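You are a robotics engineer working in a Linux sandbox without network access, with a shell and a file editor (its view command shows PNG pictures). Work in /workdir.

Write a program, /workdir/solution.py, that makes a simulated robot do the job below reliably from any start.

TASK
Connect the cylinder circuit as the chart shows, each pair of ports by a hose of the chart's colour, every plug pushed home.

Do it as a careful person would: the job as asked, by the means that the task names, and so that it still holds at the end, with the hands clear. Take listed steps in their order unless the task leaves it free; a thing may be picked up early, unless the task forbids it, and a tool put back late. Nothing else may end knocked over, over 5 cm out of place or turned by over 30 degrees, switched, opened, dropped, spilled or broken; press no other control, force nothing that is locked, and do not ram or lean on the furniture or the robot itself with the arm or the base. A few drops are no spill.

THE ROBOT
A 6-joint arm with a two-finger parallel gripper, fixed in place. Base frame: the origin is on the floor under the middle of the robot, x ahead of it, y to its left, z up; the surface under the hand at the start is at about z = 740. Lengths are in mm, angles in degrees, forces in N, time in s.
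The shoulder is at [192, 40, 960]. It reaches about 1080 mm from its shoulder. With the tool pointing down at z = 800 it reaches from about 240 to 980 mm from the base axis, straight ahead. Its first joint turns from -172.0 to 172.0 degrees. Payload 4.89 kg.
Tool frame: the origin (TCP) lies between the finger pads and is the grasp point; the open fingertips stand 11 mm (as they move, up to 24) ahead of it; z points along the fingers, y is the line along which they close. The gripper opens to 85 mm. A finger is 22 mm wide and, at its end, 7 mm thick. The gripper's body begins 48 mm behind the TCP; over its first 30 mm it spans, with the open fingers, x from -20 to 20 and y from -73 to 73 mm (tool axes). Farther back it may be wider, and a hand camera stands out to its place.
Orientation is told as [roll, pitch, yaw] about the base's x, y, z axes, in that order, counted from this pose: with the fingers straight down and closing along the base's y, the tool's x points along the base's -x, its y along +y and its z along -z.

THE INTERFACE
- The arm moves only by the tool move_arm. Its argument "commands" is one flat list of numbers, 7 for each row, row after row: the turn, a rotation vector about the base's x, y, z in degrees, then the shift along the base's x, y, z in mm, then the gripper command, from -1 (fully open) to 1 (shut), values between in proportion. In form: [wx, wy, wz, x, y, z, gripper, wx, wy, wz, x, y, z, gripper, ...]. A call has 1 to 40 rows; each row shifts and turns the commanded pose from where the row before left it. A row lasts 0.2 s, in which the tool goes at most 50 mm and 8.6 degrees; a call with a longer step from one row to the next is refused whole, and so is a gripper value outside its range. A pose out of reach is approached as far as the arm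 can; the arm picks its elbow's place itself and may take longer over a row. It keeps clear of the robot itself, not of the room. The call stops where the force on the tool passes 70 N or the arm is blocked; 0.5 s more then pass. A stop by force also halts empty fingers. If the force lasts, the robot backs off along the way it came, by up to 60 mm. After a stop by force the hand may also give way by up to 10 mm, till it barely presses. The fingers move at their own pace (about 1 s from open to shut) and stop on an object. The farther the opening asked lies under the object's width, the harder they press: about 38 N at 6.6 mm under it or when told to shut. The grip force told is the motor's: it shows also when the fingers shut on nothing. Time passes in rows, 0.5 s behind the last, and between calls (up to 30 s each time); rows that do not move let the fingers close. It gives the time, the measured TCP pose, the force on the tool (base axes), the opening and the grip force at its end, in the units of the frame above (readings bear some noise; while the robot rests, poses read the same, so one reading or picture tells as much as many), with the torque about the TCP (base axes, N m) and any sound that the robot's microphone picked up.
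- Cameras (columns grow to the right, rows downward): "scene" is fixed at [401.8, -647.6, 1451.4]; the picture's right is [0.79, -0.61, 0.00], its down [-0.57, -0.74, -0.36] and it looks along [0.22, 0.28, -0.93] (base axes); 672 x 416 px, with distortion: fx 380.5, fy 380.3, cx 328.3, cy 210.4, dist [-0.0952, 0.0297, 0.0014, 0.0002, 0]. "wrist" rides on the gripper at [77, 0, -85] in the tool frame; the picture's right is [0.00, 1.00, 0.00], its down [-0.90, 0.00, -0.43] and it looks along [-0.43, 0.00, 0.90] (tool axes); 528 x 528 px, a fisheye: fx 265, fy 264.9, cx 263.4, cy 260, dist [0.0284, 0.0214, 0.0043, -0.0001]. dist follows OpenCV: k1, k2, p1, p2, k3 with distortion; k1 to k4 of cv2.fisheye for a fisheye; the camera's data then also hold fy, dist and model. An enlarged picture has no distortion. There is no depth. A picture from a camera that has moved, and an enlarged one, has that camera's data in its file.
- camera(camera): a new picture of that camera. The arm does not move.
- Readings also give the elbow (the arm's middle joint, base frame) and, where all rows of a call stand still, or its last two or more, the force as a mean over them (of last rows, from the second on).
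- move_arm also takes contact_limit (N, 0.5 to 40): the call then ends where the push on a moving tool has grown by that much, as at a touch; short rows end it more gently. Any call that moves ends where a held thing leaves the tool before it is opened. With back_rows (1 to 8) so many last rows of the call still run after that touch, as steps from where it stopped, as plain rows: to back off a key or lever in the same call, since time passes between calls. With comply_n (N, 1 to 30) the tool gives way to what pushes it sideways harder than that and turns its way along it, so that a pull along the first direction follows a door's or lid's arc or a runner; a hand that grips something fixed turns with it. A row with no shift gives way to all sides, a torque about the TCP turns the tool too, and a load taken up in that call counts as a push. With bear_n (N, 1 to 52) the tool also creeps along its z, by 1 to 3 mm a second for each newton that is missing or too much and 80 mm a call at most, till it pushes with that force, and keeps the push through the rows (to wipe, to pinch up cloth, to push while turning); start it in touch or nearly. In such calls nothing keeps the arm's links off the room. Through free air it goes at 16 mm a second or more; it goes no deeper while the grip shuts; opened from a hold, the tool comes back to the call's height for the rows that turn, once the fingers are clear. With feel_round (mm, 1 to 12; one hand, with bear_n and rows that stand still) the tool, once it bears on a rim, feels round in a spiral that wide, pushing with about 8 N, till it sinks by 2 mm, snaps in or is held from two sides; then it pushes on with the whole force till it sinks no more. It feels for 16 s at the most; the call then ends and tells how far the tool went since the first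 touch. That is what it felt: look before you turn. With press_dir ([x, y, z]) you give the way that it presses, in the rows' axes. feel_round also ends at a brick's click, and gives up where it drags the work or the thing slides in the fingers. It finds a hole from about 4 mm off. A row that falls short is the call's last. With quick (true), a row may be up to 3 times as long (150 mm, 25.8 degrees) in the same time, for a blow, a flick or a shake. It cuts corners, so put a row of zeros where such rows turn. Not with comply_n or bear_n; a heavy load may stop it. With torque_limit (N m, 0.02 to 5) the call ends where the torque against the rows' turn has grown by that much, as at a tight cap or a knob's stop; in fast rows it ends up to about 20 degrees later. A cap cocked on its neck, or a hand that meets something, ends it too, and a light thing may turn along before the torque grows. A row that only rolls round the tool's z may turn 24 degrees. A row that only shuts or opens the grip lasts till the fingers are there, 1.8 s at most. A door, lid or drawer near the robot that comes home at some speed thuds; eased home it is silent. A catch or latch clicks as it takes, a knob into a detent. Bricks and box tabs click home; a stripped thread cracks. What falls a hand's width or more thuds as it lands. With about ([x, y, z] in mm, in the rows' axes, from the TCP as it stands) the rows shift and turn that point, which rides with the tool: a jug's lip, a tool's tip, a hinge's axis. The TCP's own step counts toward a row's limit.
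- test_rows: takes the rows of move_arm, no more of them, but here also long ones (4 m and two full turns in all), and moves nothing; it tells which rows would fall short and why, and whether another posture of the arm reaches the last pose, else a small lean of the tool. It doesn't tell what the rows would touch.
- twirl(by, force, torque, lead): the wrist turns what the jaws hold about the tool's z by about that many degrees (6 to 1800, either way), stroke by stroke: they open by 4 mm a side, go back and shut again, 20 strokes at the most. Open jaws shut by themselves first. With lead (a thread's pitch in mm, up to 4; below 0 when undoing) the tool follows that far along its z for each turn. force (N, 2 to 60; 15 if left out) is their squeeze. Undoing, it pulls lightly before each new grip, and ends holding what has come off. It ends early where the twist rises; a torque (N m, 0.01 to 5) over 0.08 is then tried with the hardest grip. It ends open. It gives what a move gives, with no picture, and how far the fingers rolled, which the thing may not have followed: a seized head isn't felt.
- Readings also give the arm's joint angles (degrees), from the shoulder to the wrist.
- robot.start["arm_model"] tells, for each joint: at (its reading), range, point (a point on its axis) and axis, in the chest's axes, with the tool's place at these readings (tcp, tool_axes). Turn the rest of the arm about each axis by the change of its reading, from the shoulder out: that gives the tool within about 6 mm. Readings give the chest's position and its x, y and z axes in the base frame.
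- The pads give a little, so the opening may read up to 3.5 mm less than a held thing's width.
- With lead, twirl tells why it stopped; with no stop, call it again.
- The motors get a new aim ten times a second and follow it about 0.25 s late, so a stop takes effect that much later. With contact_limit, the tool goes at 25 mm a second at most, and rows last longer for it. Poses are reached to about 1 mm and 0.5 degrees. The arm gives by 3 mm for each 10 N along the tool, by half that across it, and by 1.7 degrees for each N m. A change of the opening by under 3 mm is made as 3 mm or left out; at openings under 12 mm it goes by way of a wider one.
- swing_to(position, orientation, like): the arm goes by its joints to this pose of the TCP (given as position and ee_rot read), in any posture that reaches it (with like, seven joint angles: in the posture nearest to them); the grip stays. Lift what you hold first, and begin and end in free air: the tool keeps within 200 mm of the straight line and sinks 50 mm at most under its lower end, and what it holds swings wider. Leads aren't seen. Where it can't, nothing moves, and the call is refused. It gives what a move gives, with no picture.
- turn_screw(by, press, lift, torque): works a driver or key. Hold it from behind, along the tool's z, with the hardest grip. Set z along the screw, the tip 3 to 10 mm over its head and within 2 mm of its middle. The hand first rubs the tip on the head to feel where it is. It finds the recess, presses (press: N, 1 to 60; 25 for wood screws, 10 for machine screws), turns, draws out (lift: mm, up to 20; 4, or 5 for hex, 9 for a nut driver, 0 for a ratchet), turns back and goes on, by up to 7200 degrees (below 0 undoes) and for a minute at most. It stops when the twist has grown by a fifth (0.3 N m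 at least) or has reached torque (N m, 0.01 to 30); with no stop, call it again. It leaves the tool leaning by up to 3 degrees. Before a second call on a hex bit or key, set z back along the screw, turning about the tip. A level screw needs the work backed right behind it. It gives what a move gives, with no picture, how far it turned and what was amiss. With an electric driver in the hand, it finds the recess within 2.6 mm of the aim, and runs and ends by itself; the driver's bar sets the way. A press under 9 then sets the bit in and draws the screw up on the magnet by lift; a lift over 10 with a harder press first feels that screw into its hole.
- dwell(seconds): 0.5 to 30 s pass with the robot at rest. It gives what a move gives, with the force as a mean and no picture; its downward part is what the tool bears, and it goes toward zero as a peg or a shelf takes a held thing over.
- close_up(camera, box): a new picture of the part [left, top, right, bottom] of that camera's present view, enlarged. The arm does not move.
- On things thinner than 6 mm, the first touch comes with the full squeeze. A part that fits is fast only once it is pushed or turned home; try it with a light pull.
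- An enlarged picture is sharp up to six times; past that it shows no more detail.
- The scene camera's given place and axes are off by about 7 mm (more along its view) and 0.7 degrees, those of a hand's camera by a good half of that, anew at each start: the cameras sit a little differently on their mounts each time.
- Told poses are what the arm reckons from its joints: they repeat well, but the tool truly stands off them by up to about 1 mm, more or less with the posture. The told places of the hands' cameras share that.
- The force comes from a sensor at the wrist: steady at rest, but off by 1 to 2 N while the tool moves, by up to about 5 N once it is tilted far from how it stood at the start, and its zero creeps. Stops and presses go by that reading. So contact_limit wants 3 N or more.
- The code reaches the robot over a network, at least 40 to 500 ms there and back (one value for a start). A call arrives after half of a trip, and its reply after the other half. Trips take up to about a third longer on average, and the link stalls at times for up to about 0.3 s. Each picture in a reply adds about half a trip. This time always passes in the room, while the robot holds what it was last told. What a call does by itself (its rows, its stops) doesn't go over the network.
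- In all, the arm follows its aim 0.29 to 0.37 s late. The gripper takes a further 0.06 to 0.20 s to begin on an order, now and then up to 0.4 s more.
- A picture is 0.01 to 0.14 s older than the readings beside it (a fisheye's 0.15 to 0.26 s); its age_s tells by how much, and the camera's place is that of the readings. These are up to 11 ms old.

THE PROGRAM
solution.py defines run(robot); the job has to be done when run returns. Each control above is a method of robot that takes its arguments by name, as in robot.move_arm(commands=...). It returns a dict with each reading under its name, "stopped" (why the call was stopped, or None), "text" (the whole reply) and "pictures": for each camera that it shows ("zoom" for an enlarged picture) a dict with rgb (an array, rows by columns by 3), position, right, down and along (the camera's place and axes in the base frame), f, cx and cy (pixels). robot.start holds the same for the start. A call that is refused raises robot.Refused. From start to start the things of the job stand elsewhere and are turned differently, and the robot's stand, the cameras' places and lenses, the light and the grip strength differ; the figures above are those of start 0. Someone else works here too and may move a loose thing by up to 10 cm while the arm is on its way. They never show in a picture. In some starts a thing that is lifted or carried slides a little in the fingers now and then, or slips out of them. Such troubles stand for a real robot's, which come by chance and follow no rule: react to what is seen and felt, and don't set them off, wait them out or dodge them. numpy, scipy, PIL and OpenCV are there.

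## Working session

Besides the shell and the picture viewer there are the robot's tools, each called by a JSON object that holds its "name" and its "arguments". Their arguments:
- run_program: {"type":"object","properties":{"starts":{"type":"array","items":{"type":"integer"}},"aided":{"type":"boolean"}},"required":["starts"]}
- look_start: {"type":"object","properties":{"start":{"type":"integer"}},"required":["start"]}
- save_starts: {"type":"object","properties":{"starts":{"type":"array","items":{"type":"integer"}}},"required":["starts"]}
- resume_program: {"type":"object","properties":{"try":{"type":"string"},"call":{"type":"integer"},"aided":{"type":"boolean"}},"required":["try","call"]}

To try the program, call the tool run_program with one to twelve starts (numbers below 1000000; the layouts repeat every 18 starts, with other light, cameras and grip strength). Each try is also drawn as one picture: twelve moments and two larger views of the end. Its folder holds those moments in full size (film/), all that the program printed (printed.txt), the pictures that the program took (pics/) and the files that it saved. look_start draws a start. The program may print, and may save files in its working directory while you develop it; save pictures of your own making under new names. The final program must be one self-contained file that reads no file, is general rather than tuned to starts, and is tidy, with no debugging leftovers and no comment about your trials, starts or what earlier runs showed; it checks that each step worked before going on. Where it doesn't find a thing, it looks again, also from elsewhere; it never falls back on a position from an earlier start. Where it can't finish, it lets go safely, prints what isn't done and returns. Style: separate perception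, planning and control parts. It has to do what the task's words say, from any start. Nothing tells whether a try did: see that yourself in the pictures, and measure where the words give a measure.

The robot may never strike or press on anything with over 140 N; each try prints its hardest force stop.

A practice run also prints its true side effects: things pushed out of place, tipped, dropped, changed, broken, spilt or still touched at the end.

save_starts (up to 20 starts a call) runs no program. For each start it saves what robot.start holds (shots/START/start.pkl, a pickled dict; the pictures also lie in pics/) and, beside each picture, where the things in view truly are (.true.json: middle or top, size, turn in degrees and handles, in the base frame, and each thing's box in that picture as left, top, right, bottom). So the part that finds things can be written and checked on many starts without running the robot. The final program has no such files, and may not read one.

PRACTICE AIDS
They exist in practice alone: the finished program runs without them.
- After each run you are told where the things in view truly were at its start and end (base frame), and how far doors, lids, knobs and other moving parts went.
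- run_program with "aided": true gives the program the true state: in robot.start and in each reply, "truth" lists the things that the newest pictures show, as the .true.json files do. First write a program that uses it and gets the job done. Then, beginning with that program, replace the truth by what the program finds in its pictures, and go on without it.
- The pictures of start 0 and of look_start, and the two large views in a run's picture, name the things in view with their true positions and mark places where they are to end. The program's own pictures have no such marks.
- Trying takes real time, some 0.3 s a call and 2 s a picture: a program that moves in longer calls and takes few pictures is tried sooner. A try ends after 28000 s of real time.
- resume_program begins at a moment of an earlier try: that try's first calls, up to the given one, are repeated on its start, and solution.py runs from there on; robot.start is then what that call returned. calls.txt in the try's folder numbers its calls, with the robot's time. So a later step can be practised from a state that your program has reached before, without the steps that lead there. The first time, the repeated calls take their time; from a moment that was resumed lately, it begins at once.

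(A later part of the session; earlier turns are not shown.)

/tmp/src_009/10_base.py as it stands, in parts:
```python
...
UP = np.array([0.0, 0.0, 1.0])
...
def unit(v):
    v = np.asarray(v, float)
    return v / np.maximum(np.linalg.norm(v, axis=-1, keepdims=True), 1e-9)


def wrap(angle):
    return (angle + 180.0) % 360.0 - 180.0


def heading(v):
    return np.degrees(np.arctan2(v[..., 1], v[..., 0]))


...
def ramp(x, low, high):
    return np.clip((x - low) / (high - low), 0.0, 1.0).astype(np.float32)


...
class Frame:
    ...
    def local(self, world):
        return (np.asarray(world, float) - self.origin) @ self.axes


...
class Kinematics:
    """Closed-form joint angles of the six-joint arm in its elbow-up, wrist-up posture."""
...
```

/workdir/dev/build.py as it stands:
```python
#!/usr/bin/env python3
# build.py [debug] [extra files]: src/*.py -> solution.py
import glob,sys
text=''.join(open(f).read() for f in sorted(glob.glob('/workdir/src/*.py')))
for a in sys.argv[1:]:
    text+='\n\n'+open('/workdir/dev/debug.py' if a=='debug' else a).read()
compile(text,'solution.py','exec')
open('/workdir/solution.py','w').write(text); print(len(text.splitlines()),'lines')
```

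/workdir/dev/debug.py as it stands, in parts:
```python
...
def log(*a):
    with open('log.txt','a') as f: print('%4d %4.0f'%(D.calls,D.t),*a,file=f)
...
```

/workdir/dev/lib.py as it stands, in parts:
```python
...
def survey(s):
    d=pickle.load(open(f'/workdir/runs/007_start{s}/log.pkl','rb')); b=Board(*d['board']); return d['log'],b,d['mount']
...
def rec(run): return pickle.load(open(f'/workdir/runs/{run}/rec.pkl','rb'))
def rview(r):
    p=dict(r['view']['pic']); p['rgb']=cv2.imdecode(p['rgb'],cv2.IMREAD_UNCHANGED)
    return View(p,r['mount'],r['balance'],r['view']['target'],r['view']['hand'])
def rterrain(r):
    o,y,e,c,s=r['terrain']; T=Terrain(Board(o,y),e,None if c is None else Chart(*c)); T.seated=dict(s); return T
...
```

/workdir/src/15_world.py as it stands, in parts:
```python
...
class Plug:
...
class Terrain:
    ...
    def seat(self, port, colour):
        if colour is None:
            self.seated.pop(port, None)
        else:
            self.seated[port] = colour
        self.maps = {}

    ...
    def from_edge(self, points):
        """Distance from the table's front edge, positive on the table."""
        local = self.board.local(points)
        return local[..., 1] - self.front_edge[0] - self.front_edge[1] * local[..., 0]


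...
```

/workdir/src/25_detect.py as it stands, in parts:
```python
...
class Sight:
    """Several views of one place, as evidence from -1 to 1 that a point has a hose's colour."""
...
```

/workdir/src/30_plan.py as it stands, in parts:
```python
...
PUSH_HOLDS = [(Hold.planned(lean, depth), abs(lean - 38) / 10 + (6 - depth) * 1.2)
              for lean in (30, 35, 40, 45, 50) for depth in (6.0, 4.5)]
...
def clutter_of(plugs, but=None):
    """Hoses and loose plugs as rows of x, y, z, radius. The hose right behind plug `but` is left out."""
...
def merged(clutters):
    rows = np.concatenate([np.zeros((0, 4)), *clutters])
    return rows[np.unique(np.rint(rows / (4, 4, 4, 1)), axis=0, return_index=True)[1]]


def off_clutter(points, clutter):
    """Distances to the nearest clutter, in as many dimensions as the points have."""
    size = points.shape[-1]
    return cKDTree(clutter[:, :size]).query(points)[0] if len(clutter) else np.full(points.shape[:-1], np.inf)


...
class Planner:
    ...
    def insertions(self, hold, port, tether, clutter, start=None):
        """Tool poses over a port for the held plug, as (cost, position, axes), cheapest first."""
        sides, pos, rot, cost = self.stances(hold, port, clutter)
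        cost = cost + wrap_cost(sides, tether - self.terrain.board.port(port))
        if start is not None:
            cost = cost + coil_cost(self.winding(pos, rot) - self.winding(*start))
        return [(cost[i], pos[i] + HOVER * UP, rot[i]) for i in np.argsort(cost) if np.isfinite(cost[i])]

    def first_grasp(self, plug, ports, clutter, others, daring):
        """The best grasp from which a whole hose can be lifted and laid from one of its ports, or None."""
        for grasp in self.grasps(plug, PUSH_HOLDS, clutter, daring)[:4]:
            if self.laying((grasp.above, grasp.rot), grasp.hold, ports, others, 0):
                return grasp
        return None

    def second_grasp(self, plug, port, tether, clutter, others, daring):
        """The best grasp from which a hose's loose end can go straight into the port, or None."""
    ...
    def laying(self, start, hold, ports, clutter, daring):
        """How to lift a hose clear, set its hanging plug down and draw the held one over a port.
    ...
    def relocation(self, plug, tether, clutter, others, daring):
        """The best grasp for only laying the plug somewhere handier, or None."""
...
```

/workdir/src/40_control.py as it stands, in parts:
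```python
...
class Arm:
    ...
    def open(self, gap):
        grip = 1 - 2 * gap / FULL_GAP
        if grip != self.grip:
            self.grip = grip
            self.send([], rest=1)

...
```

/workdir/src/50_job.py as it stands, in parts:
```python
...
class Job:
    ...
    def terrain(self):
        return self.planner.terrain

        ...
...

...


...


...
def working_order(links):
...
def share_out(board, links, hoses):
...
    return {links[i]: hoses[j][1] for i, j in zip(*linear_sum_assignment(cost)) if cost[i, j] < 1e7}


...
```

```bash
        among = self.planner.headroom(pos, rot, arm.gap) < 0
        for rows in np.split(np.arange(len(pos)), np.flatnonzero(np.diff(among)) + 1):
            guard = {"contact_limit": 12} if among[rows[0]] else {}
            if not arm.follow(pos[rows], rot[rows], rest=2 if rows[-1] == len(pos) - 1 else 0, **guard):
                arm.send([], rest=4)
                break
        self.check_held()
        turned = Rotation.from_matrix(rot @ arm.rot.T).magnitude()
        off = np.linalg.norm(pos - arm.pos, axis=1) + 1.5 * np.degrees(turned)
        if off[-1] > 9:
            back = np.arange(off.argmin())[::-1]
            arm.follow(np.vstack([pos[back], start[0]]), np.concatenate([rot[back], start[1][None]]), contact_limit=25)
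            raise Setback("the arm was held up")

    def travel(self, pos, rot):
        """Bring the empty hand to a pose."""
        arm, planner = self.arm, self.planner
        path = planner.travel(arm.pose, (pos, rot), arm.gap)
        if path is None:
            safe = planner.terrain.board.table + 350
            arm.shift(max(safe - arm.pos[2], 0) * UP, 40)
            middle = planner.kinematics.base + 520 * unit((pos - planner.kinematics.base) * (1, 1, 0))
            middle[2] = safe + 50
            upright = tool_rotation([0, 0, heading(middle - planner.kinematics.base)])
            arm.swing(middle, upright, planner.kinematics.solve(middle, upright)[0])
            path = planner.travel(arm.pose, (pos, rot), arm.gap)
        if path is None:
            raise Setback("there is no way for the hand")
        self.move(*path)

    def take(self, grasp):
        """From above a plug: go down, shut the fingers and lift."""
        arm = self.arm
        clear = arm.straight(grasp.pos + 9 * grasp.way, grasp.rot, 5, contact_limit=6)
        if not (clear and arm.straight(grasp.pos, grasp.rot, 1.5, contact_limit=4)):
            if (arm.pos - grasp.pos) @ grasp.way > 3:
                raise Setback("something is in the fingers' way")
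            arm.shift(0.8 * grasp.way)
        arm.open(0)
        if not 11.5 < arm.gap < 15.6:
            raise Setback("the fingers did not shut on the plug alone")
        self.hold = Hold(grasp.hold.centre + (grasp.pos - arm.pos) @ arm.rot * (1, 0, 1),
                         grasp.hold.lean, grasp.hold.backwards)
        arm.straight(grasp.above, grasp.rot, 5, rest=2, contact_limit=25)
        self.check_held()

    def check_held(self):
        if self.hold is not None and self.arm.gap < 11.5:
            self.hold = None
            raise Setback("the plug slipped out")

    def carry(self, options, tether, clutter):
        """Take the held plug to the first of the poses that it can get to; gives that pose."""
        for _, pos, rot in options[:8]:
            path = self.planner.carry(self.arm.pose, (pos, rot), self.hold, tether, clutter)
            if path is not None:
                self.move(*path)
                return pos, rot
        raise Setback("there is no way to carry the plug")

    def push_home(self, mouth, side, offsets):
        """Try the held plug's tip at offsets from a port's mouth; where it sinks in, push until it snaps."""
        arm, tip = self.arm, self.hold.tip
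        rot = self.hold.pose(mouth, -UP, side)[1]
        plane = np.array([side, rot[:, 1]])
        usual = np.median(self.misses[-5:], axis=0) if self.misses else 0
        for offset in offsets:
            aim = mouth + np.add(offset, usual) @ plane - rot @ tip
            arm.straight(aim + 7 * UP, rot, 9, rest=2, contact_limit=8)
            self.check_held()
            free = arm.force
            arm.straight(aim - 7 * UP, rot, 1.5, rest=2, contact_limit=12)
            entered = mouth[2] - arm.point(tip)[2] > 2.8
            miss = plane @ (arm.point(tip) - mouth + SIDE_GIVE * (arm.force - free))
            if entered and self.press(mouth, side, free):
                self.misses.append(miss)
                return True
            arm.shift((max(mouth[2] - arm.point(tip)[2], 0) + GIVE * max(arm.force[2] - free[2], 0) + 5) * UP, 5)
            if entered:
                break
        return False

    def press(self, mouth, side, free):
        """Push a plug that has entered its port, giving way sideways so that it does not bind."""
        arm, since = self.arm, len(self.arm.sounds)

        def to_go():
            return HOME_DEPTH - (mouth[2] - arm.point(self.hold.tip)[2])

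        def ease():
            return SIDE_GIVE * (arm.force - free) * (1, 1, 0)

        arm.shift(ease() - 0.7 * side - (to_go() + 2) * UP, 1.5, contact_limit=18)
        for _ in range(8):
            if arm.heard("snap", since) or arm.force[2] - free[2] > 30 or to_go() < -2.5:
                break
            arm.shift(ease() - 1.6 * UP, rest=2)
        if arm.heard("snap", since):
            arm.shift(ease() + GIVE * max(arm.force[2] - free[2] - 3, 0) * UP)
        return arm.heard("snap", since)

    def put_down(self, tether, clutter):
        """Lay the held plug on the table, where it is easy to take."""
        pos, rot = self.carry(self.planner.resting_places(self.hold, self.arm.pose, tether, clutter), tether, clutter)
        self.arm.straight(pos - (APPROACH - 10) * UP, rot, 5, contact_limit=6)
        self.arm.straight(pos - APPROACH * UP, rot, 2, contact_limit=4)

    def lower(self):
        """Bring the held plug down as far as there is room, wherever it is."""
        arm, terrain = self.arm, self.planner.terrain
        arm.shift(max(60 - terrain.from_edge(arm.pos), 0) * terrain.board.axes[:, 1], contact_limit=10)
        drops = np.arange(4, 600, 4.0)
        pos, rot = arm.pos - np.outer(drops, UP), np.tile(arm.rot, (len(drops), 1, 1))
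        tip = pos + arm.rot @ self.hold.tip
        free = (self.planner.room(pos, rot, RELEASE_GAP) > 1) & (tip[:, 2] > terrain.height(tip, 3) + 6)
        arm.shift(-4 * np.cumprod(free).sum() * UP, contact_limit=5)

    def let_go(self):
        """Open, draw the fingers off along their own line, and rise from among the hoses."""
        arm = self.arm
        arm.open(max(RELEASE_GAP, arm.gap))
        self.hold = None
        for way in (-arm.rot[:, 2], unit(UP - arm.rot[:, 2]), UP):
            line = arm.pos + np.outer(np.linspace(0.3, 1, 4) * RETREAT, way)
            if way is UP or self.planner.room(line, np.tile(arm.rot, (4, 1, 1)), arm.gap).min() > -1:
                arm.shift(RETREAT * way, contact_limit=5)
                break
        for limit in (5, 5, 25):
            rise = 5 - self.planner.headroom(arm.pos, arm.rot, arm.gap)
            if rise < 5 or arm.shift(rise * UP, contact_limit=limit):
                break
            self.shed()

    def shed(self):
        """Slacken a hose that hangs on the hand, and point the fingers down so that it slides off."""
        arm = self.arm
        upright = tool_rotation([0, 0, tool_angles(arm.rot)[2]])
        pos = arm.pos - 12 * UP
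        if self.planner.room(np.array([pos, pos]), np.array([arm.rot, upright]), arm.gap).min() > 0:
            arm.shift(-12 * UP, contact_limit=8)
            arm.straight(pos, upright, contact_limit=10)
'''
s=s.replace('''GIVE = 0.3                        # mm that the arm yields for each N of push
''','''GIVE, SIDE_GIVE = 0.3, 0.15       # mm that the arm yields for each N along and across a plug
''')
open('src/40_control.py','w').write(s)

# ---- eyes
s=open('src/45_eyes.py').read()
a=s.index("    def open_ports(self):")
s=s[:a]+'''    def overview(self):
        """The ports whose mouths can be seen, and the views that show them."""
        board = self.terrain.board
        views = self.views(board.world((0, 10, 0)), 185, self.slants(22, (90, 210, 330)), 390)
        return {port for view in views for port in sight_ports(view, board, 2.0)}, views
'''
open('src/45_eyes.py','w').write(s)

# ---- job
s=open('src/50_job.py').read()
a=s.index("class Job:")
s=s[:a]+'''class Job:
    def __init__(self, robot):
        self.arm = Arm(robot)
        self.planner = Planner(Kinematics(robot.start), None)
        self.hands = Hands(self.arm, self.planner)
        self.eyes = Eyes(self.hands)
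        self.links = []               # (port, port, colour)
        self.lying = {}               # link -> its hose as last seen, as clutter
        self.reviewed = 0             # the sounds up to here are dealt with

    @property
    def terrain(self):
        return self.planner.terrain

    def run(self):
        self.arm.open(RELEASE_GAP)
        self.eyes.find_board()
        self.links = working_order(self.eyes.find_chart())
        self.take_stock([(-300, 40), (300, 40)])
        for _ in range(3):
            for link in self.links:
                self.connect(link)
            if not self.missing():
                break

    def missing(self):
        return [link for link in self.links if len(self.done(link)) < 2]

    def done(self, link):
        return [port for port in link[:2] if port in self.terrain.seated]

    def others(self, link, plugs=()):
        """The clutter of all hoses but a link's own, with that of some plugs just seen."""
        return merged([clutter_of(plugs), *(rows for other, rows in self.lying.items() if other != link)])

    def review(self):
        """Look the board over: forget plugs that have come out again, and note how the hoses stand."""
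        self.reviewed = len(self.arm.sounds)
        open_ports, views = self.eyes.overview()
        for port in open_ports:
            self.terrain.seat(port, None)
        if len(views) > 1:
            plugs = {plug.port: plug for plug in Sight(views, self.terrain).survey()}
            for link in self.links:
                if self.done(link):
                    self.lying[link] = hose_of(*(plugs[port] for port in self.done(link)))

    def take_stock(self, places):
        """Share the hoses that lie about out among the links that are not begun."""
        board, found = self.terrain.board, []
        for u, v in places:
            found += [plug for plug in self.eyes.survey(board.world((u, v, -45)), 240) if is_free(plug)]
        hoses = []
        for plug in sorted(found, key=lambda plug: -plug.sureness):
            rows = hose_of(plug)
            if all(plug.colour != other.colour or off_clutter(plug.centre, known) > 10 for other, known in hoses):
                hoses.append((plug, rows))
        self.lying.update(share_out(board, [link for link in self.links if not self.done(link)], hoses))

    def connect(self, link):
        """Work on a link until both its plugs are home or too much has gone wrong."""
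        troubles = stuck = 0
        while troubles < 10 and link in self.missing():
            before = len(self.done(link))
            try:
                if not before:
                    self.first_end(link, troubles)
                elif stuck < 3:
                    self.second_end(link, stuck)
                else:
                    stuck = -1
                    self.lay_anew(link, troubles)
            except Setback as setback:
                self.recover(link, setback)
            if len(self.done(link)) <= before:
                troubles, stuck = troubles + 1, (stuck + 1) * before
            if link not in self.missing() or self.arm.heard("pop", self.reviewed):
                self.review()

    def recover(self, link, setback):
        if self.hands.hold is not None:
            self.hands.lower()
        if self.arm.grip > 0:
            self.lying[link] = np.array([[*self.arm.pos[:2], self.terrain.board.table, HOSE_RADIUS]])
        self.hands.let_go()

    def find_hose(self, link, troubles):
        """All plugs seen round a link's hose, and that hose's own."""
        colour = link[2]
        if link not in self.lying:
            self.take_stock([(u, v) for u in (-300, 300) for v in (-60, 160)] + [(0, 0)])
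        if link not in self.lying:
            raise Setback(f"no {colour} hose is found")
        target = middle(self.lying.pop(link))
        plugs = self.eyes.survey(target, 170, 40 * troubles)
        doubt = any(other[2] == colour and len(self.done(other)) == 1 for other in self.links)
        ends = [p for p in plugs if p.colour == colour and is_free(p) and (p.partner or not doubt)]
        if not ends:
            raise Setback(f"the {colour} hose is not where it was")
        plug = min(ends, key=lambda p: np.linalg.norm(middle(hose_of(p)) - target) + 30 * (p.partner is None))
        self.lying[link] = hose_of(plug)
        return plugs, list(filter(None, (plug, plug.partner)))

    def find_loose_end(self, link, troubles):
        """All plugs seen round a half-connected hose, and its loose one."""
        port = self.done(link)[0]
        mouth = self.terrain.board.port(port)
        known = self.lying[link][:, :3]
        target = (mouth + known[np.linalg.norm(known - mouth, axis=1).argmax()]) / 2
        plugs = self.eyes.survey(target, 170 + 30 * troubles, 40 * troubles)
        seated = next((p for p in plugs if p.port == port), None)
        if seated is not None and len(seated.hose) > 20:
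            self.lying[link] = hose_of(seated)
        if seated is None or seated.partner is None or seated.partner.port:
            raise Setback(f"the other end of the {link[2]} hose is not found")
        return plugs, seated.partner

    def first_end(self, link, troubles):
        """Take a free hose by one plug and lay it from a port, or else move that plug somewhere handier."""
        planner = self.planner
        plugs, ends = self.find_hose(link, troubles)
        others = self.others(link, [p for p in plugs if p not in ends])

        def ease(end):
            grasps = planner.grasps(end, PUSH_HOLDS, clutter_of(plugs, end), troubles)
            reach = np.linalg.norm(end.centre - planner.kinematics.base)
            return (grasps[0].cost if grasps else 50 + reach / 20) + 2 * ramp(self.terrain.from_edge(end.centre), 90, 30)

        plug = min(ends, key=ease)
        views = self.eyes.inspect(plug)
        clutter, tether = merged([clutter_of(plugs, plug), others]), other_end(plug)
        direct = planner.first_grasp(plug, link[:2], clutter, others, troubles)
        self.pick(plug, direct or planner.relocation(plug, tether, clutter, others, troubles), views)
        if not (direct and self.lay(link, others, troubles)):
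            self.put_down(link, tether, others)
        self.hands.let_go()

    def second_end(self, link, troubles):
        """Take a half-connected hose's loose plug to its port, or else move it somewhere handier."""
        planner = self.planner
        plugs, plug = self.find_loose_end(link, troubles)
        port = next(port for port in link[:2] if port not in self.done(link))
        views = self.eyes.inspect(plug)
        others = self.others(link, [p for p in plugs if p not in (plug, plug.partner)])
        clutter, tether = merged([clutter_of(plugs, plug), others]), other_end(plug)
        direct = planner.second_grasp(plug, port, tether, clutter, others, troubles)
        self.pick(plug, direct or planner.relocation(plug, tether, clutter, others, troubles), views)
        if not (direct and self.plug_in(link, port, tether, others)):
            self.put_down(link, tether, others)
        self.hands.let_go()

    def lay_anew(self, link, troubles):
        """Draw a half-connected hose's seated plug out again and lay the hose out afresh."""
        plug, others = self.terrain.seated_plug(self.done(link)[0]), self.others(link)
        own = self.lying[link][np.linalg.norm(self.lying[link][:, :3] - plug.centre, axis=1) > 45]
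        self.terrain.seat(plug.port, None)
        try:
            self.pick(plug, self.planner.first_grasp(plug, link[:2], merged([own, others]), others, troubles), None)
        except Setback:
            self.terrain.seat(plug.port, plug.colour)
            raise
        self.reviewed = len(self.arm.sounds)
        if not self.lay(link, others, troubles):
            self.put_down(link, middle(self.lying[link]), others)
        self.hands.let_go()

    def pick(self, plug, grasp, views):
        """Go to a plug, see once more where it is, take it and see how it is held."""
        if grasp is None:
            raise Setback("the plug cannot be gripped")
        self.arm.open(grasp.gap)
        self.hands.travel(grasp.above, grasp.rot)
        if views is not None:
            expected = plug.centre
            self.eyes.refit(plug, views + [self.eyes.snap(plug.centre, 35)])
            grasp.pos = grasp.pos + plug.centre - expected
        self.hands.take(grasp)
        if grasp.hold.pushable:
            self.eyes.check_hold()

    def lay(self, link, clutter, troubles):
        """Lay the held hose out from one of its ports and plug it in there; gives False if there is no way."""
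        hands = self.hands
        plan = hands.hold.pushable and self.planner.laying(self.arm.pose, hands.hold, link[:2], clutter, troubles)
        if not plan:
            return False
        port, spot, path = plan
        hands.move(*path)
        self.lying[link] = np.c_[np.linspace(self.terrain.board.port(port), spot, 40), np.full(40, HOSE_RADIUS)]
        if not self.plug_in(link, port, spot, clutter):
            self.put_down(link, spot, clutter)
        return True

    def plug_in(self, link, port, tether, clutter):
        """Bring the held plug to a port and push it home; gives whether it snapped in."""
        hands, eyes = self.hands, self.eyes
        for offsets in PROBES:
            options = self.planner.insertions(hands.hold, port, tether, clutter, self.arm.pose)
            if not (hands.hold.pushable and options):
                break
            _, rot = hands.carry(options, tether, clutter)
            side = unit(rot @ hands.hold.side * (1, 1, 0))
            eyes.check_hold()
            if hands.hold.pushable and hands.push_home(eyes.find_mouth(port), side, offsets):
                self.terrain.seat(port, link[2])
                return True
        return False

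    def put_down(self, link, tether, clutter):
        self.hands.put_down(tether, clutter)
        self.lying[link] = np.c_[np.linspace(tether, self.arm.pos, 40), np.full(40, HOSE_RADIUS)]


def is_free(plug):
    return not plug.port and not (plug.partner and plug.partner.port)


def other_end(plug):
    return plug.partner.at(-CONE_END) if plug.partner else plug.at(-80)


def hose_of(*plugs):
    """The clutter of one hose, from one or both of its plugs."""
    ends = np.array([[*plug.at(-CONE_END), HOSE_RADIUS] for plug in plugs])
    return merged([ends, clutter_of([*plugs, *(p.partner for p in plugs if p.partner and not p.partner.port)])])


def middle(clutter):
    return (clutter[:, :3].min(0) + clutter[:, :3].max(0)) / 2


def working_order(links):
    """The hose in the middle of the board first, then the others from the back to the front."""
    def rank(link):
        ports = np.array([PORTS[port] for port in link[:2]])
        return np.abs(ports[:, 0]).max() > 40, -ports[:, 1].sum()

    return sorted(links, key=rank)


def share_out(board, links, hoses):
    """For each link a hose of its colour, so that all in all they lie near their ports."""
    cost = np.array([[np.sum((middle(rows) - (board.port(a) + board.port(b)) / 2) ** 2)
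                      + 1e5 * (plug.partner is None) + 1e7 * (plug.colour != colour)
                      for plug, rows in hoses] for a, b, colour in links]).reshape(len(links), len(hoses))
    return {links[i]: hoses[j][1] for i, j in zip(*linear_sum_assignment(cost)) if cost[i, j] < 1e7}


def run(robot):
    Job(robot).run()
'''
open('src/50_job.py','w').write(s)

s=open('dev/debug.py').read()
s=s.replace("p.link,","p.sureness,").replace("hook(Job,'recover',before=lambda j,s:log('SETBACK',s))","hook(Job,'recover',before=lambda j,l,s:log('SETBACK',s))")
s=s.replace("hook(Hands,'put_down',lambda h,r,*a:log('  PUT DOWN at',loc(r)))","hook(Hands,'put_down',lambda h,r,*a:log('  PUT DOWN at',loc(h.arm.point(h.hold.centre))))")
s=s.replace("hook(Eyes,'open_ports',lambda e,r:log('review: open',sorted(r),'LOST',[p for p in r if p in e.terrain.seated]))",
"""hook(Eyes,'overview',lambda e,r:log('review: unseen',[p for p in PORTS if p not in r[0] and p not in e.terrain.seated],'LOST',[p for p in r[0] if p in e.terrain.seated]))
def _rv(j,r):
    log('loops','|'.join('%s-%s n%d top%d'%(l[0][-2:],l[1][-2:],len(x),loc(x[:,:3])[:,2].max()) for l,x in j.lying.items() if j.done(l))); keep('lying',lying=dict(j.lying))
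hook(Job,'review',_rv)
def _lay(p,r,start,hold,*a):
    if r and D.job.hands.hold is not None:
        b=p.terrain.board; log('  LAY',r[0],'spot',loc(r[1]),'phi %d side %d'%(wrap(heading(r[1]-b.port(r[0]))-b.yaw),wrap(heading(r[2][1][-1]@hold.side)-b.yaw)),'rows',len(r[2][0]),'top %d'%(r[2][0][:,2].max()-b.table))
hook(Planner,'laying',_lay)
hook(Job,'lay_anew',before=lambda *a:log('LAY ANEW'))
hook(Hands,'shed',before=lambda h:log('SHED',h.arm.force))""")
s=s.replace("if r.get('stopped') and 'changed by as much' not in r['stopped']: log('   STOP',n,r['stopped'][:200])","if r.get('stopped') and not ('changed by as much' in r['stopped'] and getattr(D,'trace',0)): log('   STOP',n,k.get('contact_limit'),r['stopped'][:90],r.get('wrist_force'))")
open('dev/debug.py','w').write(s)
E
python3 dev/build.py debug
```

```text
1952 lines
```

```bash
cd /workdir; cat > dev/t_lay.py <<'E'
exec(open('/workdir/dev/lib.py').read())
run=sys.argv[1]; R=rec(run); s=run.split('start')[1]
st=pickle.load(open(f'/workdir/shots/{s}/start.pkl','rb')); K=Kinematics(st)
sv=[i for i,r in enumerate(R) if r['tag']=='survey'][:2]; T=rterrain(R[sv[0]-1]); P=Planner(K,T); b=T.board
hoses=[]
for i in sv:
    t=time.time(); pl=Sight([rview(r) for r in R[i-3:i]],T).survey(); print('survey',time.time()-t,[(p.colour,round(p.score,2),round(p.sureness,2)) for p in pl])
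    for p in sorted(pl,key=lambda p:-p.sureness):
        if all(p.colour!=o.colour or off_clutter(p.centre,k)>10 for o,k in hoses): hoses.append((p,hose_of(p)))
links=working_order([('P1','green 1','blue'),('P2','valve 1','blue'),('P3','red 1','blue'),('green 2','valve 14','yellow'),('red 2','valve 12','yellow'),('valve 4','A','black'),('valve 2','B','black')])
ly=share_out(b,links,hoses)
for l in links:
    p=next(p for p,r in hoses if r is ly[l]); others=merged([r for k,r in ly.items() if k!=l]); t=time.time()
    g=P.first_grasp(p,l[:2],merged([clutter_of([p,p.partner] if p.partner else [p],p),others]),others,0)
    if g is None: print(l,'none',b.local(p.centre), P.relocation(p,other_end(p),others,others,0) is not None); continue
    port,spot,path=P.laying((g.above,g.rot),g.hold,l[:2],others,0)
    print(l,b.local(p.centre).round(),port,b.local(spot).round(),'phi %d side %d'%(wrap(heading(spot-b.port(port))-b.yaw),wrap(heading(path[1][-1]@g.hold.side)-b.yaw)),len(path[0]),'top %d'%(path[0][:,2].max()-b.table),'%.1fs'%(time.time()-t))
    T.seat(port,l[2]); q=Plug(l[2],spot,unit(unit((spot-b.port(port))*(1,1,0))-.3*UP)); sec=[x for x in l[:2] if x!=port][0]; te=b.port(port)+34*UP; t=time.time()
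    g=P.second_grasp(q,sec,te,others,others,0)
    if g: c,pos,rot=P.insertions(g.hold,sec,te,others,(g.pos,g.rot))[0]; print('      second',sec,'lean',g.hold.lean,'cost %.1f %.1f side %d'%(g.cost,c,wrap(heading(rot@g.hold.side)-b.yaw)),'%.1fs'%(time.time()-t))
    else: print('      second none')
    T.seat(sec,l[2]); a=np.linspace(0,np.pi,60)[:,None]; A,B=b.port(l[0]),b.port(l[1]); ly[l]=np.c_[(A+B)/2+np.cos(a)*(A-B)/2+(34+125*np.sin(a)**.6)*UP,np.full(60,2.)]
E
python3 dev/t_lay.py 009_start2 2>&1 | cut -c1-260;  python3 dev/t_lay.py 009_start12 2>&1 | cut -c1-200 | tail -14
```

```text
survey 2.5378224849700928 [('blue', 0.79, np.float64(0.86)), ('blue', 0.78, np.float64(0.86)), ('blue', 0.76, np.float64(0.71)), ('blue', 0.74, np.float64(0.71)), ('yellow', 0.68, np.float64(0.93)), ('yellow', 0.68, np.float64(0.93)), ('black', 0.66, np.float6
survey 1.9764659404754639 [('blue', 0.74, np.float64(0.69)), ('blue', 0.73, np.float64(0.69)), ('yellow', 0.67, np.float64(0.81)), ('yellow', 0.66, np.float64(0.81)), ('black', 0.68, np.float64(0.52)), ('black', 0.65, np.float64(0.52))]
Traceback (most recent call last):
  File "/workdir/dev/t_lay.py", line 14, in <module>
    g=P.first_grasp(p,l[:2],merged([clutter_of([p,p.partner] if p.partner else [p],p),others]),others,0)
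  File "/workdir/src/30_plan.py", line 274, in first_grasp
    if self.laying((grasp.above, grasp.rot), grasp.hold, ports, others, 0):
       ~~~~~~~~~~~^^^^^^^^^^^^^^^^^^^^^^^^^^^^^^^^^^^^^^^^^^^^^^^^^^^^^^^^
  File "/workdir/src/30_plan.py", line 342, in laying
    arc += (1 - share) * HANG_ASIDE * rot @ hold.side
           ~~~~~~~~~~~~~~~~~~~~~~~~~^~~~~
ValueError: operands could not be broadcast together with shapes (24,1) (3,3) 
survey 2.3444712162017822 [('blue', 0.74, np.float64(0.78)), ('blue', 0.74, np.float64(0.78)), ('blue', 0.56, np.float64(0.79)), ('blue', 0.53, np.float64(0.79)), ('yellow', 0.73, np.float64(0.87)), (
survey 1.9387059211730957 [('blue', 0.69, np.float64(0.56)), ('blue', 0.58, np.float64(0.56)), ('yellow', 0.7, np.float64(0.78)), ('yellow', 0.69, np.float64(0.78)), ('black', 0.68, np.float64(0.59)),
Traceback (most recent call last):
  File "/workdir/dev/t_lay.py", line 14, in <module>
    g=P.first_grasp(p,l[:2],merged([clutter_of([p,p.partner] if p.partner else [p],p),others]),others,0)
  File "/workdir/src/30_plan.py", line 274, in first_grasp
    if self.laying((grasp.above, grasp.rot), grasp.hold, ports, others, 0):
       ~~~~~~~~~~~^^^^^^^^^^^^^^^^^^^^^^^^^^^^^^^^^^^^^^^^^^^^^^^^^^^^^^^^
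  File "/workdir/src/30_plan.py", line 342, in laying
    arc += (1 - share) * HANG_ASIDE * rot @ hold.side
           ~~~~~~~~~~~~~~~~~~~~~~~~~^~~~~
ValueError: operands could not be broadcast together with shapes (24,1) (3,3) 
```

```bash
cd /workdir; sed -i 's/arc += (1 - share) \* HANG_ASIDE \* rot @ hold.side/arc += (1 - share) * HANG_ASIDE * (rot @ hold.side)/' src/30_plan.py; sed -i "s/print('survey',time.time()-t,.*$/pass/" dev/t_lay.py; python3 dev/t_lay.py 009_start2 2>&1 | cut -c1-200;  python3 dev/t_lay.py 009_start12 2>&1 | cut -c1-200 | tail -14
```

```text
('P2', 'valve 1', 'blue') [-235.  -72.  -42.] P2 [-221. -135.  -38.] phi -168 side 15 67 top 382 0.7s
      second valve 1 lean 40 cost 0.2 0.6 side 145 0.5s
('valve 4', 'A', 'black') [-222.   54.  -43.] valve 4 [-251.   38.  -38.] phi -176 side 35 67 top 382 0.8s
      second A lean 40 cost 0.2 0.1 side 165 0.6s
('valve 2', 'B', 'black') [288. 154. -42.] B [291. 158. -38.] phi 7 side 155 57 top 382 0.8s
      second valve 2 lean 40 cost 0.2 1.8 side -24 0.6s
('green 2', 'valve 14', 'yellow') [-303.  -17.  -41.] valve 14 [-265.  125.  -38.] phi 151 side -104 77 top 382 0.9s
      second green 2 lean 40 cost 0.2 0.0 side 165 0.6s
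('red 2', 'valve 12', 'yellow') [275.  50. -40.] valve 12 [275. 104. -38.] phi 23 side -74 74 top 461 0.9s
      second red 2 lean 40 cost 0.2 0.0 side 5 0.7s
('P1', 'green 1', 'blue') [-292. -162.  -42.] green 1 [-359.  -78.  -38.] phi -168 side -44 69 top 382 1.0s
      second P1 lean 35 cost 0.3 1.2 side -104 0.7s
('P3', 'red 1', 'blue') [ 275. -116.  -42.] red 1 [360. -70. -38.] phi -8 side -134 67 top 382 1.0s
      second P3 lean 40 cost 0.2 1.6 side -64 0.7s
('P2', 'valve 1', 'blue') [-223. -148.  -41.] P2 [-221. -135.  -38.] phi -169 side 14 65 top 382 0.6s
      second valve 1 lean 35 cost 0.3 0.5 side 144 0.5s
('valve 4', 'A', 'black') none [-242.22  180.83  -41.  ] False
('valve 2', 'B', 'black') [313. 109. -42.] B [293. 126. -38.] phi -1 side -175 57 top 383 0.5s
      second valve 2 lean 40 cost 0.2 1.8 side -25 0.6s
('green 2', 'valve 14', 'yellow') [-257.  -44.  -40.] valve 14 [-289.  -27.  -38.] phi -169 side -105 78 top 461 0.7s
      second green 2 lean 40 cost 0.2 0.0 side -175 0.6s
('red 2', 'valve 12', 'yellow') [237.  46. -40.] valve 12 [243. 158. -38.] phi 38 side -75 71 top 461 0.8s
      second red 2 lean 40 cost 0.2 0.0 side 14 0.6s
('P1', 'green 1', 'blue') none [-295.64   83.47  -40.38] True
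('P3', 'red 1', 'blue') [ 276. -103.  -42.] P3 [263. -34. -38.] phi 14 side -95 69 top 382 0.5s
      second red 1 lean 40 cost 0.2 0.2 side -5 0.7s
```

```bash
cd /workdir; python3 - <<'E'
def sub(f,a,b,n=1):
    s=open(f).read(); assert s.count(a)>=1,(f,a); open(f,'w').write(s.replace(a,b,n))
sub('src/50_job.py','''        def ease(end):
            grasps = planner.grasps(end, PUSH_HOLDS, clutter_of(plugs, end), troubles)
            reach = np.linalg.norm(end.centre - planner.kinematics.base)
            return (grasps[0].cost if grasps else 50 + reach / 20) + 2 * ramp(self.terrain.from_edge(end.centre), 90, 30)

        plug = min(ends, key=ease)
''','''        def effort(end):
            grasps = planner.grasps(end, PUSH_HOLDS, clutter_of(plugs, end), troubles)
            reach = np.linalg.norm(end.centre - planner.kinematics.base)
            risk = 2 * ramp(self.terrain.from_edge(end.centre), 90, 30)
            return risk + (grasps[0].cost if grasps else 50 + reach / 20)

        plug = (max if troubles % 3 == 2 else min)(ends, key=effort)
''')
E
python3 dev/build.py debug
```

```text
1953 lines
```

{"name": "run_program", "arguments": {"starts": [1,2,4,7,12,17], "aided": true}}

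```text
start 1: the program ran to its end; ended at 1721 s after 698 calls; force stops 0; side effects: none; picture: runs/010_start1/film.png
truly, at the start (base frame, mm): blue hose middle [736.0, -98.0, 743.0]; blue hose plug middle [660.0, -163.0, 747.0], turned -33.0 degrees; blue hose plug middle [695.0, -189.0, 747.0], turned 142.0 degrees; yellow hose middle [725.0, -212.0, 745.0]; yellow hose plug middle [629.0, -239.0, 747.0], turned -59.0 degrees; yellow hose plug middle [652.0, -276.0, 747.0], turned 121.0 degrees; blue hose middle [772.0, -230.0, 743.0]; blue hose plug middle [738.0, -324.0, 747.0], turned -2.0 degrees; blue hose plug middle [781.0, -329.0, 747.0], turned 172.0 degrees; black hose middle [873.0, -361.0, 743.0]; black hose plug middle [785.0, -408.0, 747.0], turned -47.0 degrees; black hose plug middle [814.0, -441.0, 747.0], turned 130.0 degrees; blue hose middle [215.0, -675.0, 743.0]; blue hose plug middle [277.0, -598.0, 747.0], turned 122.0 degrees; blue hose plug middle [305.0, -633.0, 747.0], turned 128.0 degrees; yellow hose middle [296.0, -727.0, 743.0]
truly, at the end (base frame, mm): blue hose middle [591.0, -392.0, 847.0]; blue hose plug middle [613.0, -346.0, 799.0], turned 45.0 degrees; blue hose plug middle [507.0, -371.0, 799.0], turned 139.0 degrees; yellow hose middle [665.0, -435.0, 851.0]; yellow hose plug middle [599.0, -432.0, 799.0], turned 155.0 degrees; yellow hose plug middle [647.0, -380.0, 802.0], turned -124.0 degrees; blue hose middle [526.0, -409.0, 805.0]; blue hose plug middle [474.0, -404.0, 799.0], turned -157.0 degrees; blue hose plug middle [540.0, -468.0, 799.0], turned -12.0 degrees; black hose middle [642.0, -437.0, 820.0]; black hose plug middle [593.0, -485.0, 799.0], turned -110.0 degrees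; black hose plug middle [708.0, -484.0, 799.0], turned 58.0 degrees; blue hose middle [410.0, -508.0, 873.0]; blue hose plug middle [443.0, -436.0, 799.0], turned 13.0 degrees; blue hose plug middle [417.0, -541.0, 799.0], turned -83.0 degrees; yellow hose middle [449.0, -562.0, 879.0]

start 2: the program ran to its end; ended at 1582 s after 650 calls; force stops 0; side effects: none; picture: runs/010_start2/film.png
truly, at the start (base frame, mm): blue hose middle [647.0, -33.0, 743.0]; blue hose plug middle [559.0, -79.0, 747.0], turned -46.0 degrees; blue hose plug middle [587.0, -112.0, 747.0], turned 130.0 degrees; yellow hose middle [729.0, -93.0, 745.0]; yellow hose plug middle [639.0, -136.0, 747.0], turned 130.0 degrees; yellow hose plug middle [669.0, -173.0, 747.0], turned 138.0 degrees; blue hose middle [679.0, -165.0, 743.0]; blue hose plug middle [582.0, -182.0, 747.0], turned 113.0 degrees; blue hose plug middle [598.0, -223.0, 747.0], turned 112.0 degrees; black hose middle [751.0, -237.0, 743.0]; black hose plug middle [662.0, -280.0, 747.0], turned -50.0 degrees; black hose plug middle [689.0, -315.0, 747.0], turned 127.0 degrees; blue hose middle [164.0, -603.0, 743.0]; blue hose plug middle [194.0, -508.0, 747.0], turned 143.0 degrees; blue hose plug middle [232.0, -531.0, 747.0], turned 149.0 degrees; yellow hose middle [236.0, -691.0, 743.0]
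truly, at the end (base frame, mm): blue hose middle [500.0, -309.0, 877.0]; blue hose plug middle [437.0, -301.0, 799.0], turned 67.0 degrees; blue hose plug middle [542.0, -276.0, 798.0], turned 170.0 degrees; yellow hose middle [597.0, -358.0, 840.0]; yellow hose plug middle [576.0, -310.0, 800.0], turned 154.0 degrees; yellow hose plug middle [528.0, -362.0, 800.0], turned -123.0 degrees; blue hose middle [454.0, -328.0, 805.0]; blue hose plug middle [404.0, -333.0, 799.0], turned -121.0 degrees; blue hose plug middle [469.0, -398.0, 799.0], turned 40.0 degrees; black hose middle [575.0, -358.0, 815.0]; black hose plug middle [523.0, -415.0, 799.0], turned -96.0 degrees; black hose plug middle [637.0, -413.0, 799.0], turned 33.0 degrees; blue hose middle [327.0, -441.0, 818.0]; blue hose plug middle [371.0, -366.0, 798.0], turned 37.0 degrees; blue hose plug middle [347.0, -471.0, 799.0], turned -97.0 degrees; yellow hose middle [448.0, -514.0, 827.0]

start 4: the program ran to its end; ended at 2101 s after 863 calls; force stops 0; side effects: none; picture: runs/010_start4/film.png
truly, at the start (base frame, mm): blue hose middle [773.0, 6.0, 743.0]; blue hose plug middle [686.0, -42.0, 747.0], turned -45.0 degrees; blue hose plug middle [715.0, -75.0, 747.0], turned 131.0 degrees; yellow hose middle [851.0, -84.0, 743.0]; yellow hose plug middle [758.0, -119.0, 747.0], turned -56.0 degrees; yellow hose plug middle [782.0, -155.0, 747.0], turned 122.0 degrees; blue hose middle [929.0, -89.0, 743.0]; blue hose plug middle [845.0, -141.0, 747.0], turned -43.0 degrees; blue hose plug middle [875.0, -173.0, 747.0], turned 133.0 degrees; black hose middle [965.0, -137.0, 743.0]; black hose plug middle [892.0, -205.0, 747.0], turned -31.0 degrees; black hose plug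 middle [929.0, -230.0, 747.0], turned 145.0 degrees; blue hose middle [331.0, -532.0, 743.0]; blue hose plug middle [338.0, -433.0, 747.0], turned 157.0 degrees; blue hose plug middle [380.0, -446.0, 747.0], turned 163.0 degrees; yellow hose middle [425.0, -592.0, 743.0]
truly, at the end (base frame, mm): blue hose middle [555.0, -325.0, 815.0]; blue hose plug middle [611.0, -327.0, 799.0], turned 2.0 degrees; blue hose plug middle [545.0, -262.0, 799.0], turned -121.0 degrees; yellow hose middle [733.0, -295.0, 845.0]; yellow hose plug middle [670.0, -290.0, 799.0], turned 150.0 degrees; yellow hose plug middle [717.0, -238.0, 800.0], turned -123.0 degrees; blue hose middle [928.0, -89.0, 743.0]; blue hose plug middle [845.0, -141.0, 747.0], turned -39.0 degrees; blue hose plug middle [872.0, -173.0, 747.0], turned 134.0 degrees; black hose middle [713.0, -294.0, 821.0]; black hose plug middle [664.0, -344.0, 799.0], turned -88.0 degrees; black hose plug middle [779.0, -343.0, 799.0], turned 31.0 degrees; blue hose middle [535.0, -379.0, 844.0]; blue hose plug middle [488.0, -400.0, 799.0], turned 33.0 degrees; blue hose plug middle [513.0, -295.0, 799.0], turned -60.0 degrees; yellow hose middle [584.0, -445.0, 848.0]

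start 7: the program ran to its end; ended at 2052 s after 703 calls; force stops 0; side effects: none; picture: runs/010_start7/film.png
truly, at the start (base frame, mm): blue hose middle [736.0, -8.0, 743.0]; blue hose plug middle [642.0, -40.0, 747.0], turned -55.0 degrees; blue hose plug middle [665.0, -77.0, 747.0], turned 121.0 degrees; yellow hose middle [785.0, -80.0, 743.0]; yellow hose plug middle [691.0, -111.0, 747.0], turned -58.0 degrees; yellow hose plug middle [714.0, -149.0, 747.0], turned 120.0 degrees; blue hose middle [843.0, -108.0, 743.0]; blue hose plug middle [760.0, -163.0, 747.0], turned -40.0 degrees; blue hose plug middle [791.0, -194.0, 747.0], turned 135.0 degrees; black hose middle [915.0, -193.0, 743.0]; black hose plug middle [861.0, -277.0, 747.0], turned -18.0 degrees; black hose plug middle [903.0, -292.0, 747.0], turned 159.0 degrees; blue hose middle [261.0, -519.0, 747.0]; blue hose plug middle [276.0, -422.0, 747.0], turned -33.0 degrees; blue hose plug middle [317.0, -437.0, 747.0], turned -19.0 degrees; yellow hose middle [238.0, -491.0, 743.0]
truly, at the end (base frame, mm): blue hose middle [575.0, -266.0, 857.0]; blue hose plug middle [612.0, -205.0, 799.0], turned 60.0 degrees; blue hose plug middle [507.0, -230.0, 799.0], turned 140.0 degrees; yellow hose middle [659.0, -308.0, 842.0]; yellow hose plug middle [646.0, -239.0, 799.0], turned 55.0 degrees; yellow hose plug middle [599.0, -290.0, 799.0], turned 139.0 degrees; blue hose middle [494.0, -311.0, 806.0]; blue hose plug middle [475.0, -262.0, 799.0], turned 18.0 degrees; blue hose plug middle [540.0, -327.0, 799.0], turned 171.0 degrees; black hose middle [637.0, -297.0, 813.0]; black hose plug middle [593.0, -344.0, 799.0], turned -102.0 degrees; black hose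 plug middle [708.0, -343.0, 799.0], turned 27.0 degrees; blue hose middle [399.0, -370.0, 817.0]; blue hose plug middle [417.0, -400.0, 799.0], turned 73.0 degrees; blue hose plug middle [442.0, -295.0, 799.0], turned -123.0 degrees; yellow hose middle [517.0, -447.0, 829.0]

start 12: the program ran to its end; ended at 3321 s after 1275 calls; force stops 0; side effects: none; picture: runs/010_start12/film.png
truly, at the start (base frame, mm): blue hose middle [803.0, -68.0, 743.0]; blue hose plug middle [732.0, -137.0, 747.0], turned -29.0 degrees; blue hose plug middle [768.0, -161.0, 747.0], turned 146.0 degrees; yellow hose middle [896.0, -112.0, 743.0]; yellow hose plug middle [830.0, -187.0, 747.0], turned -27.0 degrees; yellow hose plug middle [869.0, -208.0, 747.0], turned 151.0 degrees; blue hose middle [994.0, -162.0, 743.0]; blue hose plug middle [914.0, -221.0, 747.0], turned -37.0 degrees; blue hose plug middle [948.0, -250.0, 747.0], turned 139.0 degrees; black hose middle [1002.0, -259.0, 743.0]; black hose plug middle [940.0, -337.0, 747.0], turned -24.0 degrees; black hose plug middle [980.0, -356.0, 747.0], turned 153.0 degrees; blue hose middle [370.0, -608.0, 743.0]; blue hose plug middle [371.0, -509.0, 747.0], turned 161.0 degrees; blue hose plug middle [414.0, -518.0, 747.0], turned 166.0 degrees; yellow hose middle [472.0, -663.0, 743.0]
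truly, at the end (base frame, mm): blue hose middle [622.0, -401.0, 838.0]; blue hose plug middle [681.0, -398.0, 799.0], turned 1.0 degrees; blue hose plug middle [616.0, -333.0, 799.0], turned -121.0 degrees; yellow hose middle [728.0, -388.0, 800.0]; yellow hose plug middle [741.0, -361.0, 799.0], turned 64.0 degrees; yellow hose plug middle [793.0, -378.0, 779.0], turned -31.0 degrees; blue hose middle [712.0, -282.0, 885.0]; blue hose plug middle [648.0, -300.0, 799.0], turned 152.0 degrees; blue hose plug middle [754.0, -276.0, 799.0], turned -167.0 degrees; black hose middle [780.0, -392.0, 806.0]; black hose plug middle [773.0, -334.0, 760.0], turned 44.0 degrees; black hose plug middle [849.0, -413.0, 799.0], turned 82.0 degrees; blue hose middle [622.0, -433.0, 850.0]; blue hose plug middle [559.0, -471.0, 799.0], turned 57.0 degrees; blue hose plug middle [583.0, -365.0, 799.0], turned -60.0 degrees; yellow hose middle [523.0, -667.0, 743.0]

start 17: the program ran to its end; ended at 1724 s after 725 calls; force stops 0; side effects: none; picture: runs/010_start17/film.png
truly, at the start (base frame, mm): blue hose middle [756.0, 64.0, 743.0]; blue hose plug middle [679.0, 0.0, 747.0], turned -34.0 degrees; blue hose plug middle [714.0, -27.0, 747.0], turned 142.0 degrees; yellow hose middle [810.0, 19.0, 743.0]; yellow hose plug middle [751.0, -61.0, 747.0], turned -22.0 degrees; yellow hose plug middle [791.0, -78.0, 747.0], turned 156.0 degrees; blue hose middle [902.0, -99.0, 743.0]; blue hose plug middle [806.0, -128.0, 747.0], turned -57.0 degrees; blue hose plug middle [828.0, -166.0, 747.0], turned 119.0 degrees; black hose middle [967.0, -155.0, 743.0]; black hose plug middle [875.0, -194.0, 747.0], turned -52.0 degrees; black hose plug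 middle [901.0, -230.0, 747.0], turned 125.0 degrees; blue hose middle [269.0, -493.0, 743.0]; blue hose plug middle [298.0, -398.0, 747.0], turned 148.0 degrees; blue hose plug middle [336.0, -420.0, 747.0], turned 150.0 degrees; yellow hose middle [299.0, -515.0, 748.0]
truly, at the end (base frame, mm): blue hose middle [609.0, -232.0, 857.0]; blue hose plug middle [648.0, -170.0, 799.0], turned 71.0 degrees; blue hose plug middle [542.0, -194.0, 799.0], turned 127.0 degrees; yellow hose middle [692.0, -275.0, 843.0]; yellow hose plug middle [682.0, -204.0, 799.0], turned 66.0 degrees; yellow hose plug middle [634.0, -255.0, 799.0], turned 109.0 degrees; blue hose middle [533.0, -260.0, 883.0]; blue hose plug middle [575.0, -292.0, 799.0], turned -179.0 degrees; blue hose plug middle [510.0, -227.0, 799.0], turned 67.0 degrees; black hose middle [680.0, -265.0, 817.0]; black hose plug middle [629.0, -309.0, 799.0], turned -98.0 degrees; black hose plug middle [743.0, -307.0, 799.0], turned 27.0 degrees; blue hose middle [499.0, -343.0, 842.0]; blue hose plug middle [453.0, -365.0, 799.0], turned 43.0 degrees; blue hose plug middle [477.0, -260.0, 799.0], turned -51.0 degrees; yellow hose middle [557.0, -396.0, 841.0]
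```

```bash
cd /workdir; cat > dev/ov <<'E'
#!/bin/bash
# overview of troubles in a run
for r in "$@"; do echo "== $r"; grep -E "SETBACK|PUT|STOP|END|pop|Error|thud|SHED|ANEW|LOST \['" /workdir/runs/$r/log.txt | sed -E 's/ +/ /g; s/the push on the tool.*much[^[]*//; s/SETBACK/!/; s/move_arm//' | cut -c1-100; done
E
chmod +x dev/ov; dev/ov 010_start1 010_start2 010_start7 010_start17
```

```text
== 010_start1
 71 152 ! the plug cannot be gripped
 79 166 ! the other end of the blue hose is not found
 90 195 ! the plug cannot be gripped
 91 198 LAY ANEW
 97 214 HEARD pop
 355 846 PUT DOWN at [-240.5 0.6 -39.4]
 452 1088 PUT DOWN at [220.2 -20.4 -39.2]
 476 1143 PUT DOWN at [219.8 -20.4 -39.1]
 500 1198 PUT DOWN at [220. -20. -39.1]
 503 1208 LAY ANEW
 510 1231 HEARD pop
 698 1720 END cpu 129 missing []
== 010_start2
 271 652 PUT DOWN at [-219.9 -60. -39.7]
 331 784 STOP  12 stopped in row 12: the force on the tool changed by as much as was asked; the comm
 333 789 ! the arm was held up
 359 854 PUT DOWN at [-220.1 19.9 -38.7]
 431 1030 STOP  5 stopped in row 3: the force on the tool changed by as much as was asked; the comma
 432 1032 STOP  5 stopped in row 3: the force on the tool changed by as much as was asked; the comma
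 432 1032 SHED [-5.9 -3. -2.9]
 435 1037 STOP  5 stopped in row 2: the force on the tool changed by as much as was asked; the comma
 435 1037 SHED [-1.6 0.3 -1.5]
 650 1582 END cpu 114 missing []
== 010_start7
 70 187 ! the plug cannot be gripped
 81 215 ! the plug cannot be gripped
 88 230 ! the other end of the blue hose is not found
 89 236 LAY ANEW
 95 251 HEARD pop
 131 350 STOP  4 stopped in row 4: the force on the tool changed by as much as was asked; the comman
 131 350 PUT DOWN at [221. 79.9 -31.7]
 259 708 PUT DOWN at [220.3 99.5 -38.9]
 316 886 PUT DOWN at [219.7 79.6 -39.5]
 341 963 PUT DOWN at [240.5 79.8 -39.8]
 366 1036 PUT DOWN at [260.3 80.6 -39.5]
 369 1048 LAY ANEW
 376 1071 HEARD pop
 408 1176 STOP  4 stopped in row 7: the force on the tool changed by as much as was asked; the comma
 703 2051 END cpu 135 missing []
== 010_start17
 117 254 PUT DOWN at [-219.9 80.3 -39.4]
 237 546 STOP  4 stopped in row 3: the force on the tool changed by as much as was asked; the comman
 237 546 ! something is in the fingers' way
 256 588 STOP  4 stopped in row 3: the force on the tool changed by as much as was asked; the comman
 256 588 ! something is in the fingers' way
 274 632 STOP  6 stopped in row 5: the force on the tool changed by as much as was asked; the comman
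 274 632 ! something is in the fingers' way
 277 641 LAY ANEW
 284 660 HEARD pop
 425 998 PUT DOWN at [-239.8 79.8 -39.5]
 478 1121 STOP  4 stopped in row 7: the force on the tool changed by as much as was asked; the comma
 478 1121 ! something is in the fingers' way
 495 1153 STOP  4 stopped in row 7: the force on the tool changed by as much as was asked; the comma
 495 1153 ! something is in the fingers' way
 512 1187 STOP  4 stopped in row 7: the force on the tool changed by as much as was asked; the comma
 550 1286 PUT DOWN at [220. 60. -38.2]
 725 1724 END cpu 134 missing []
```

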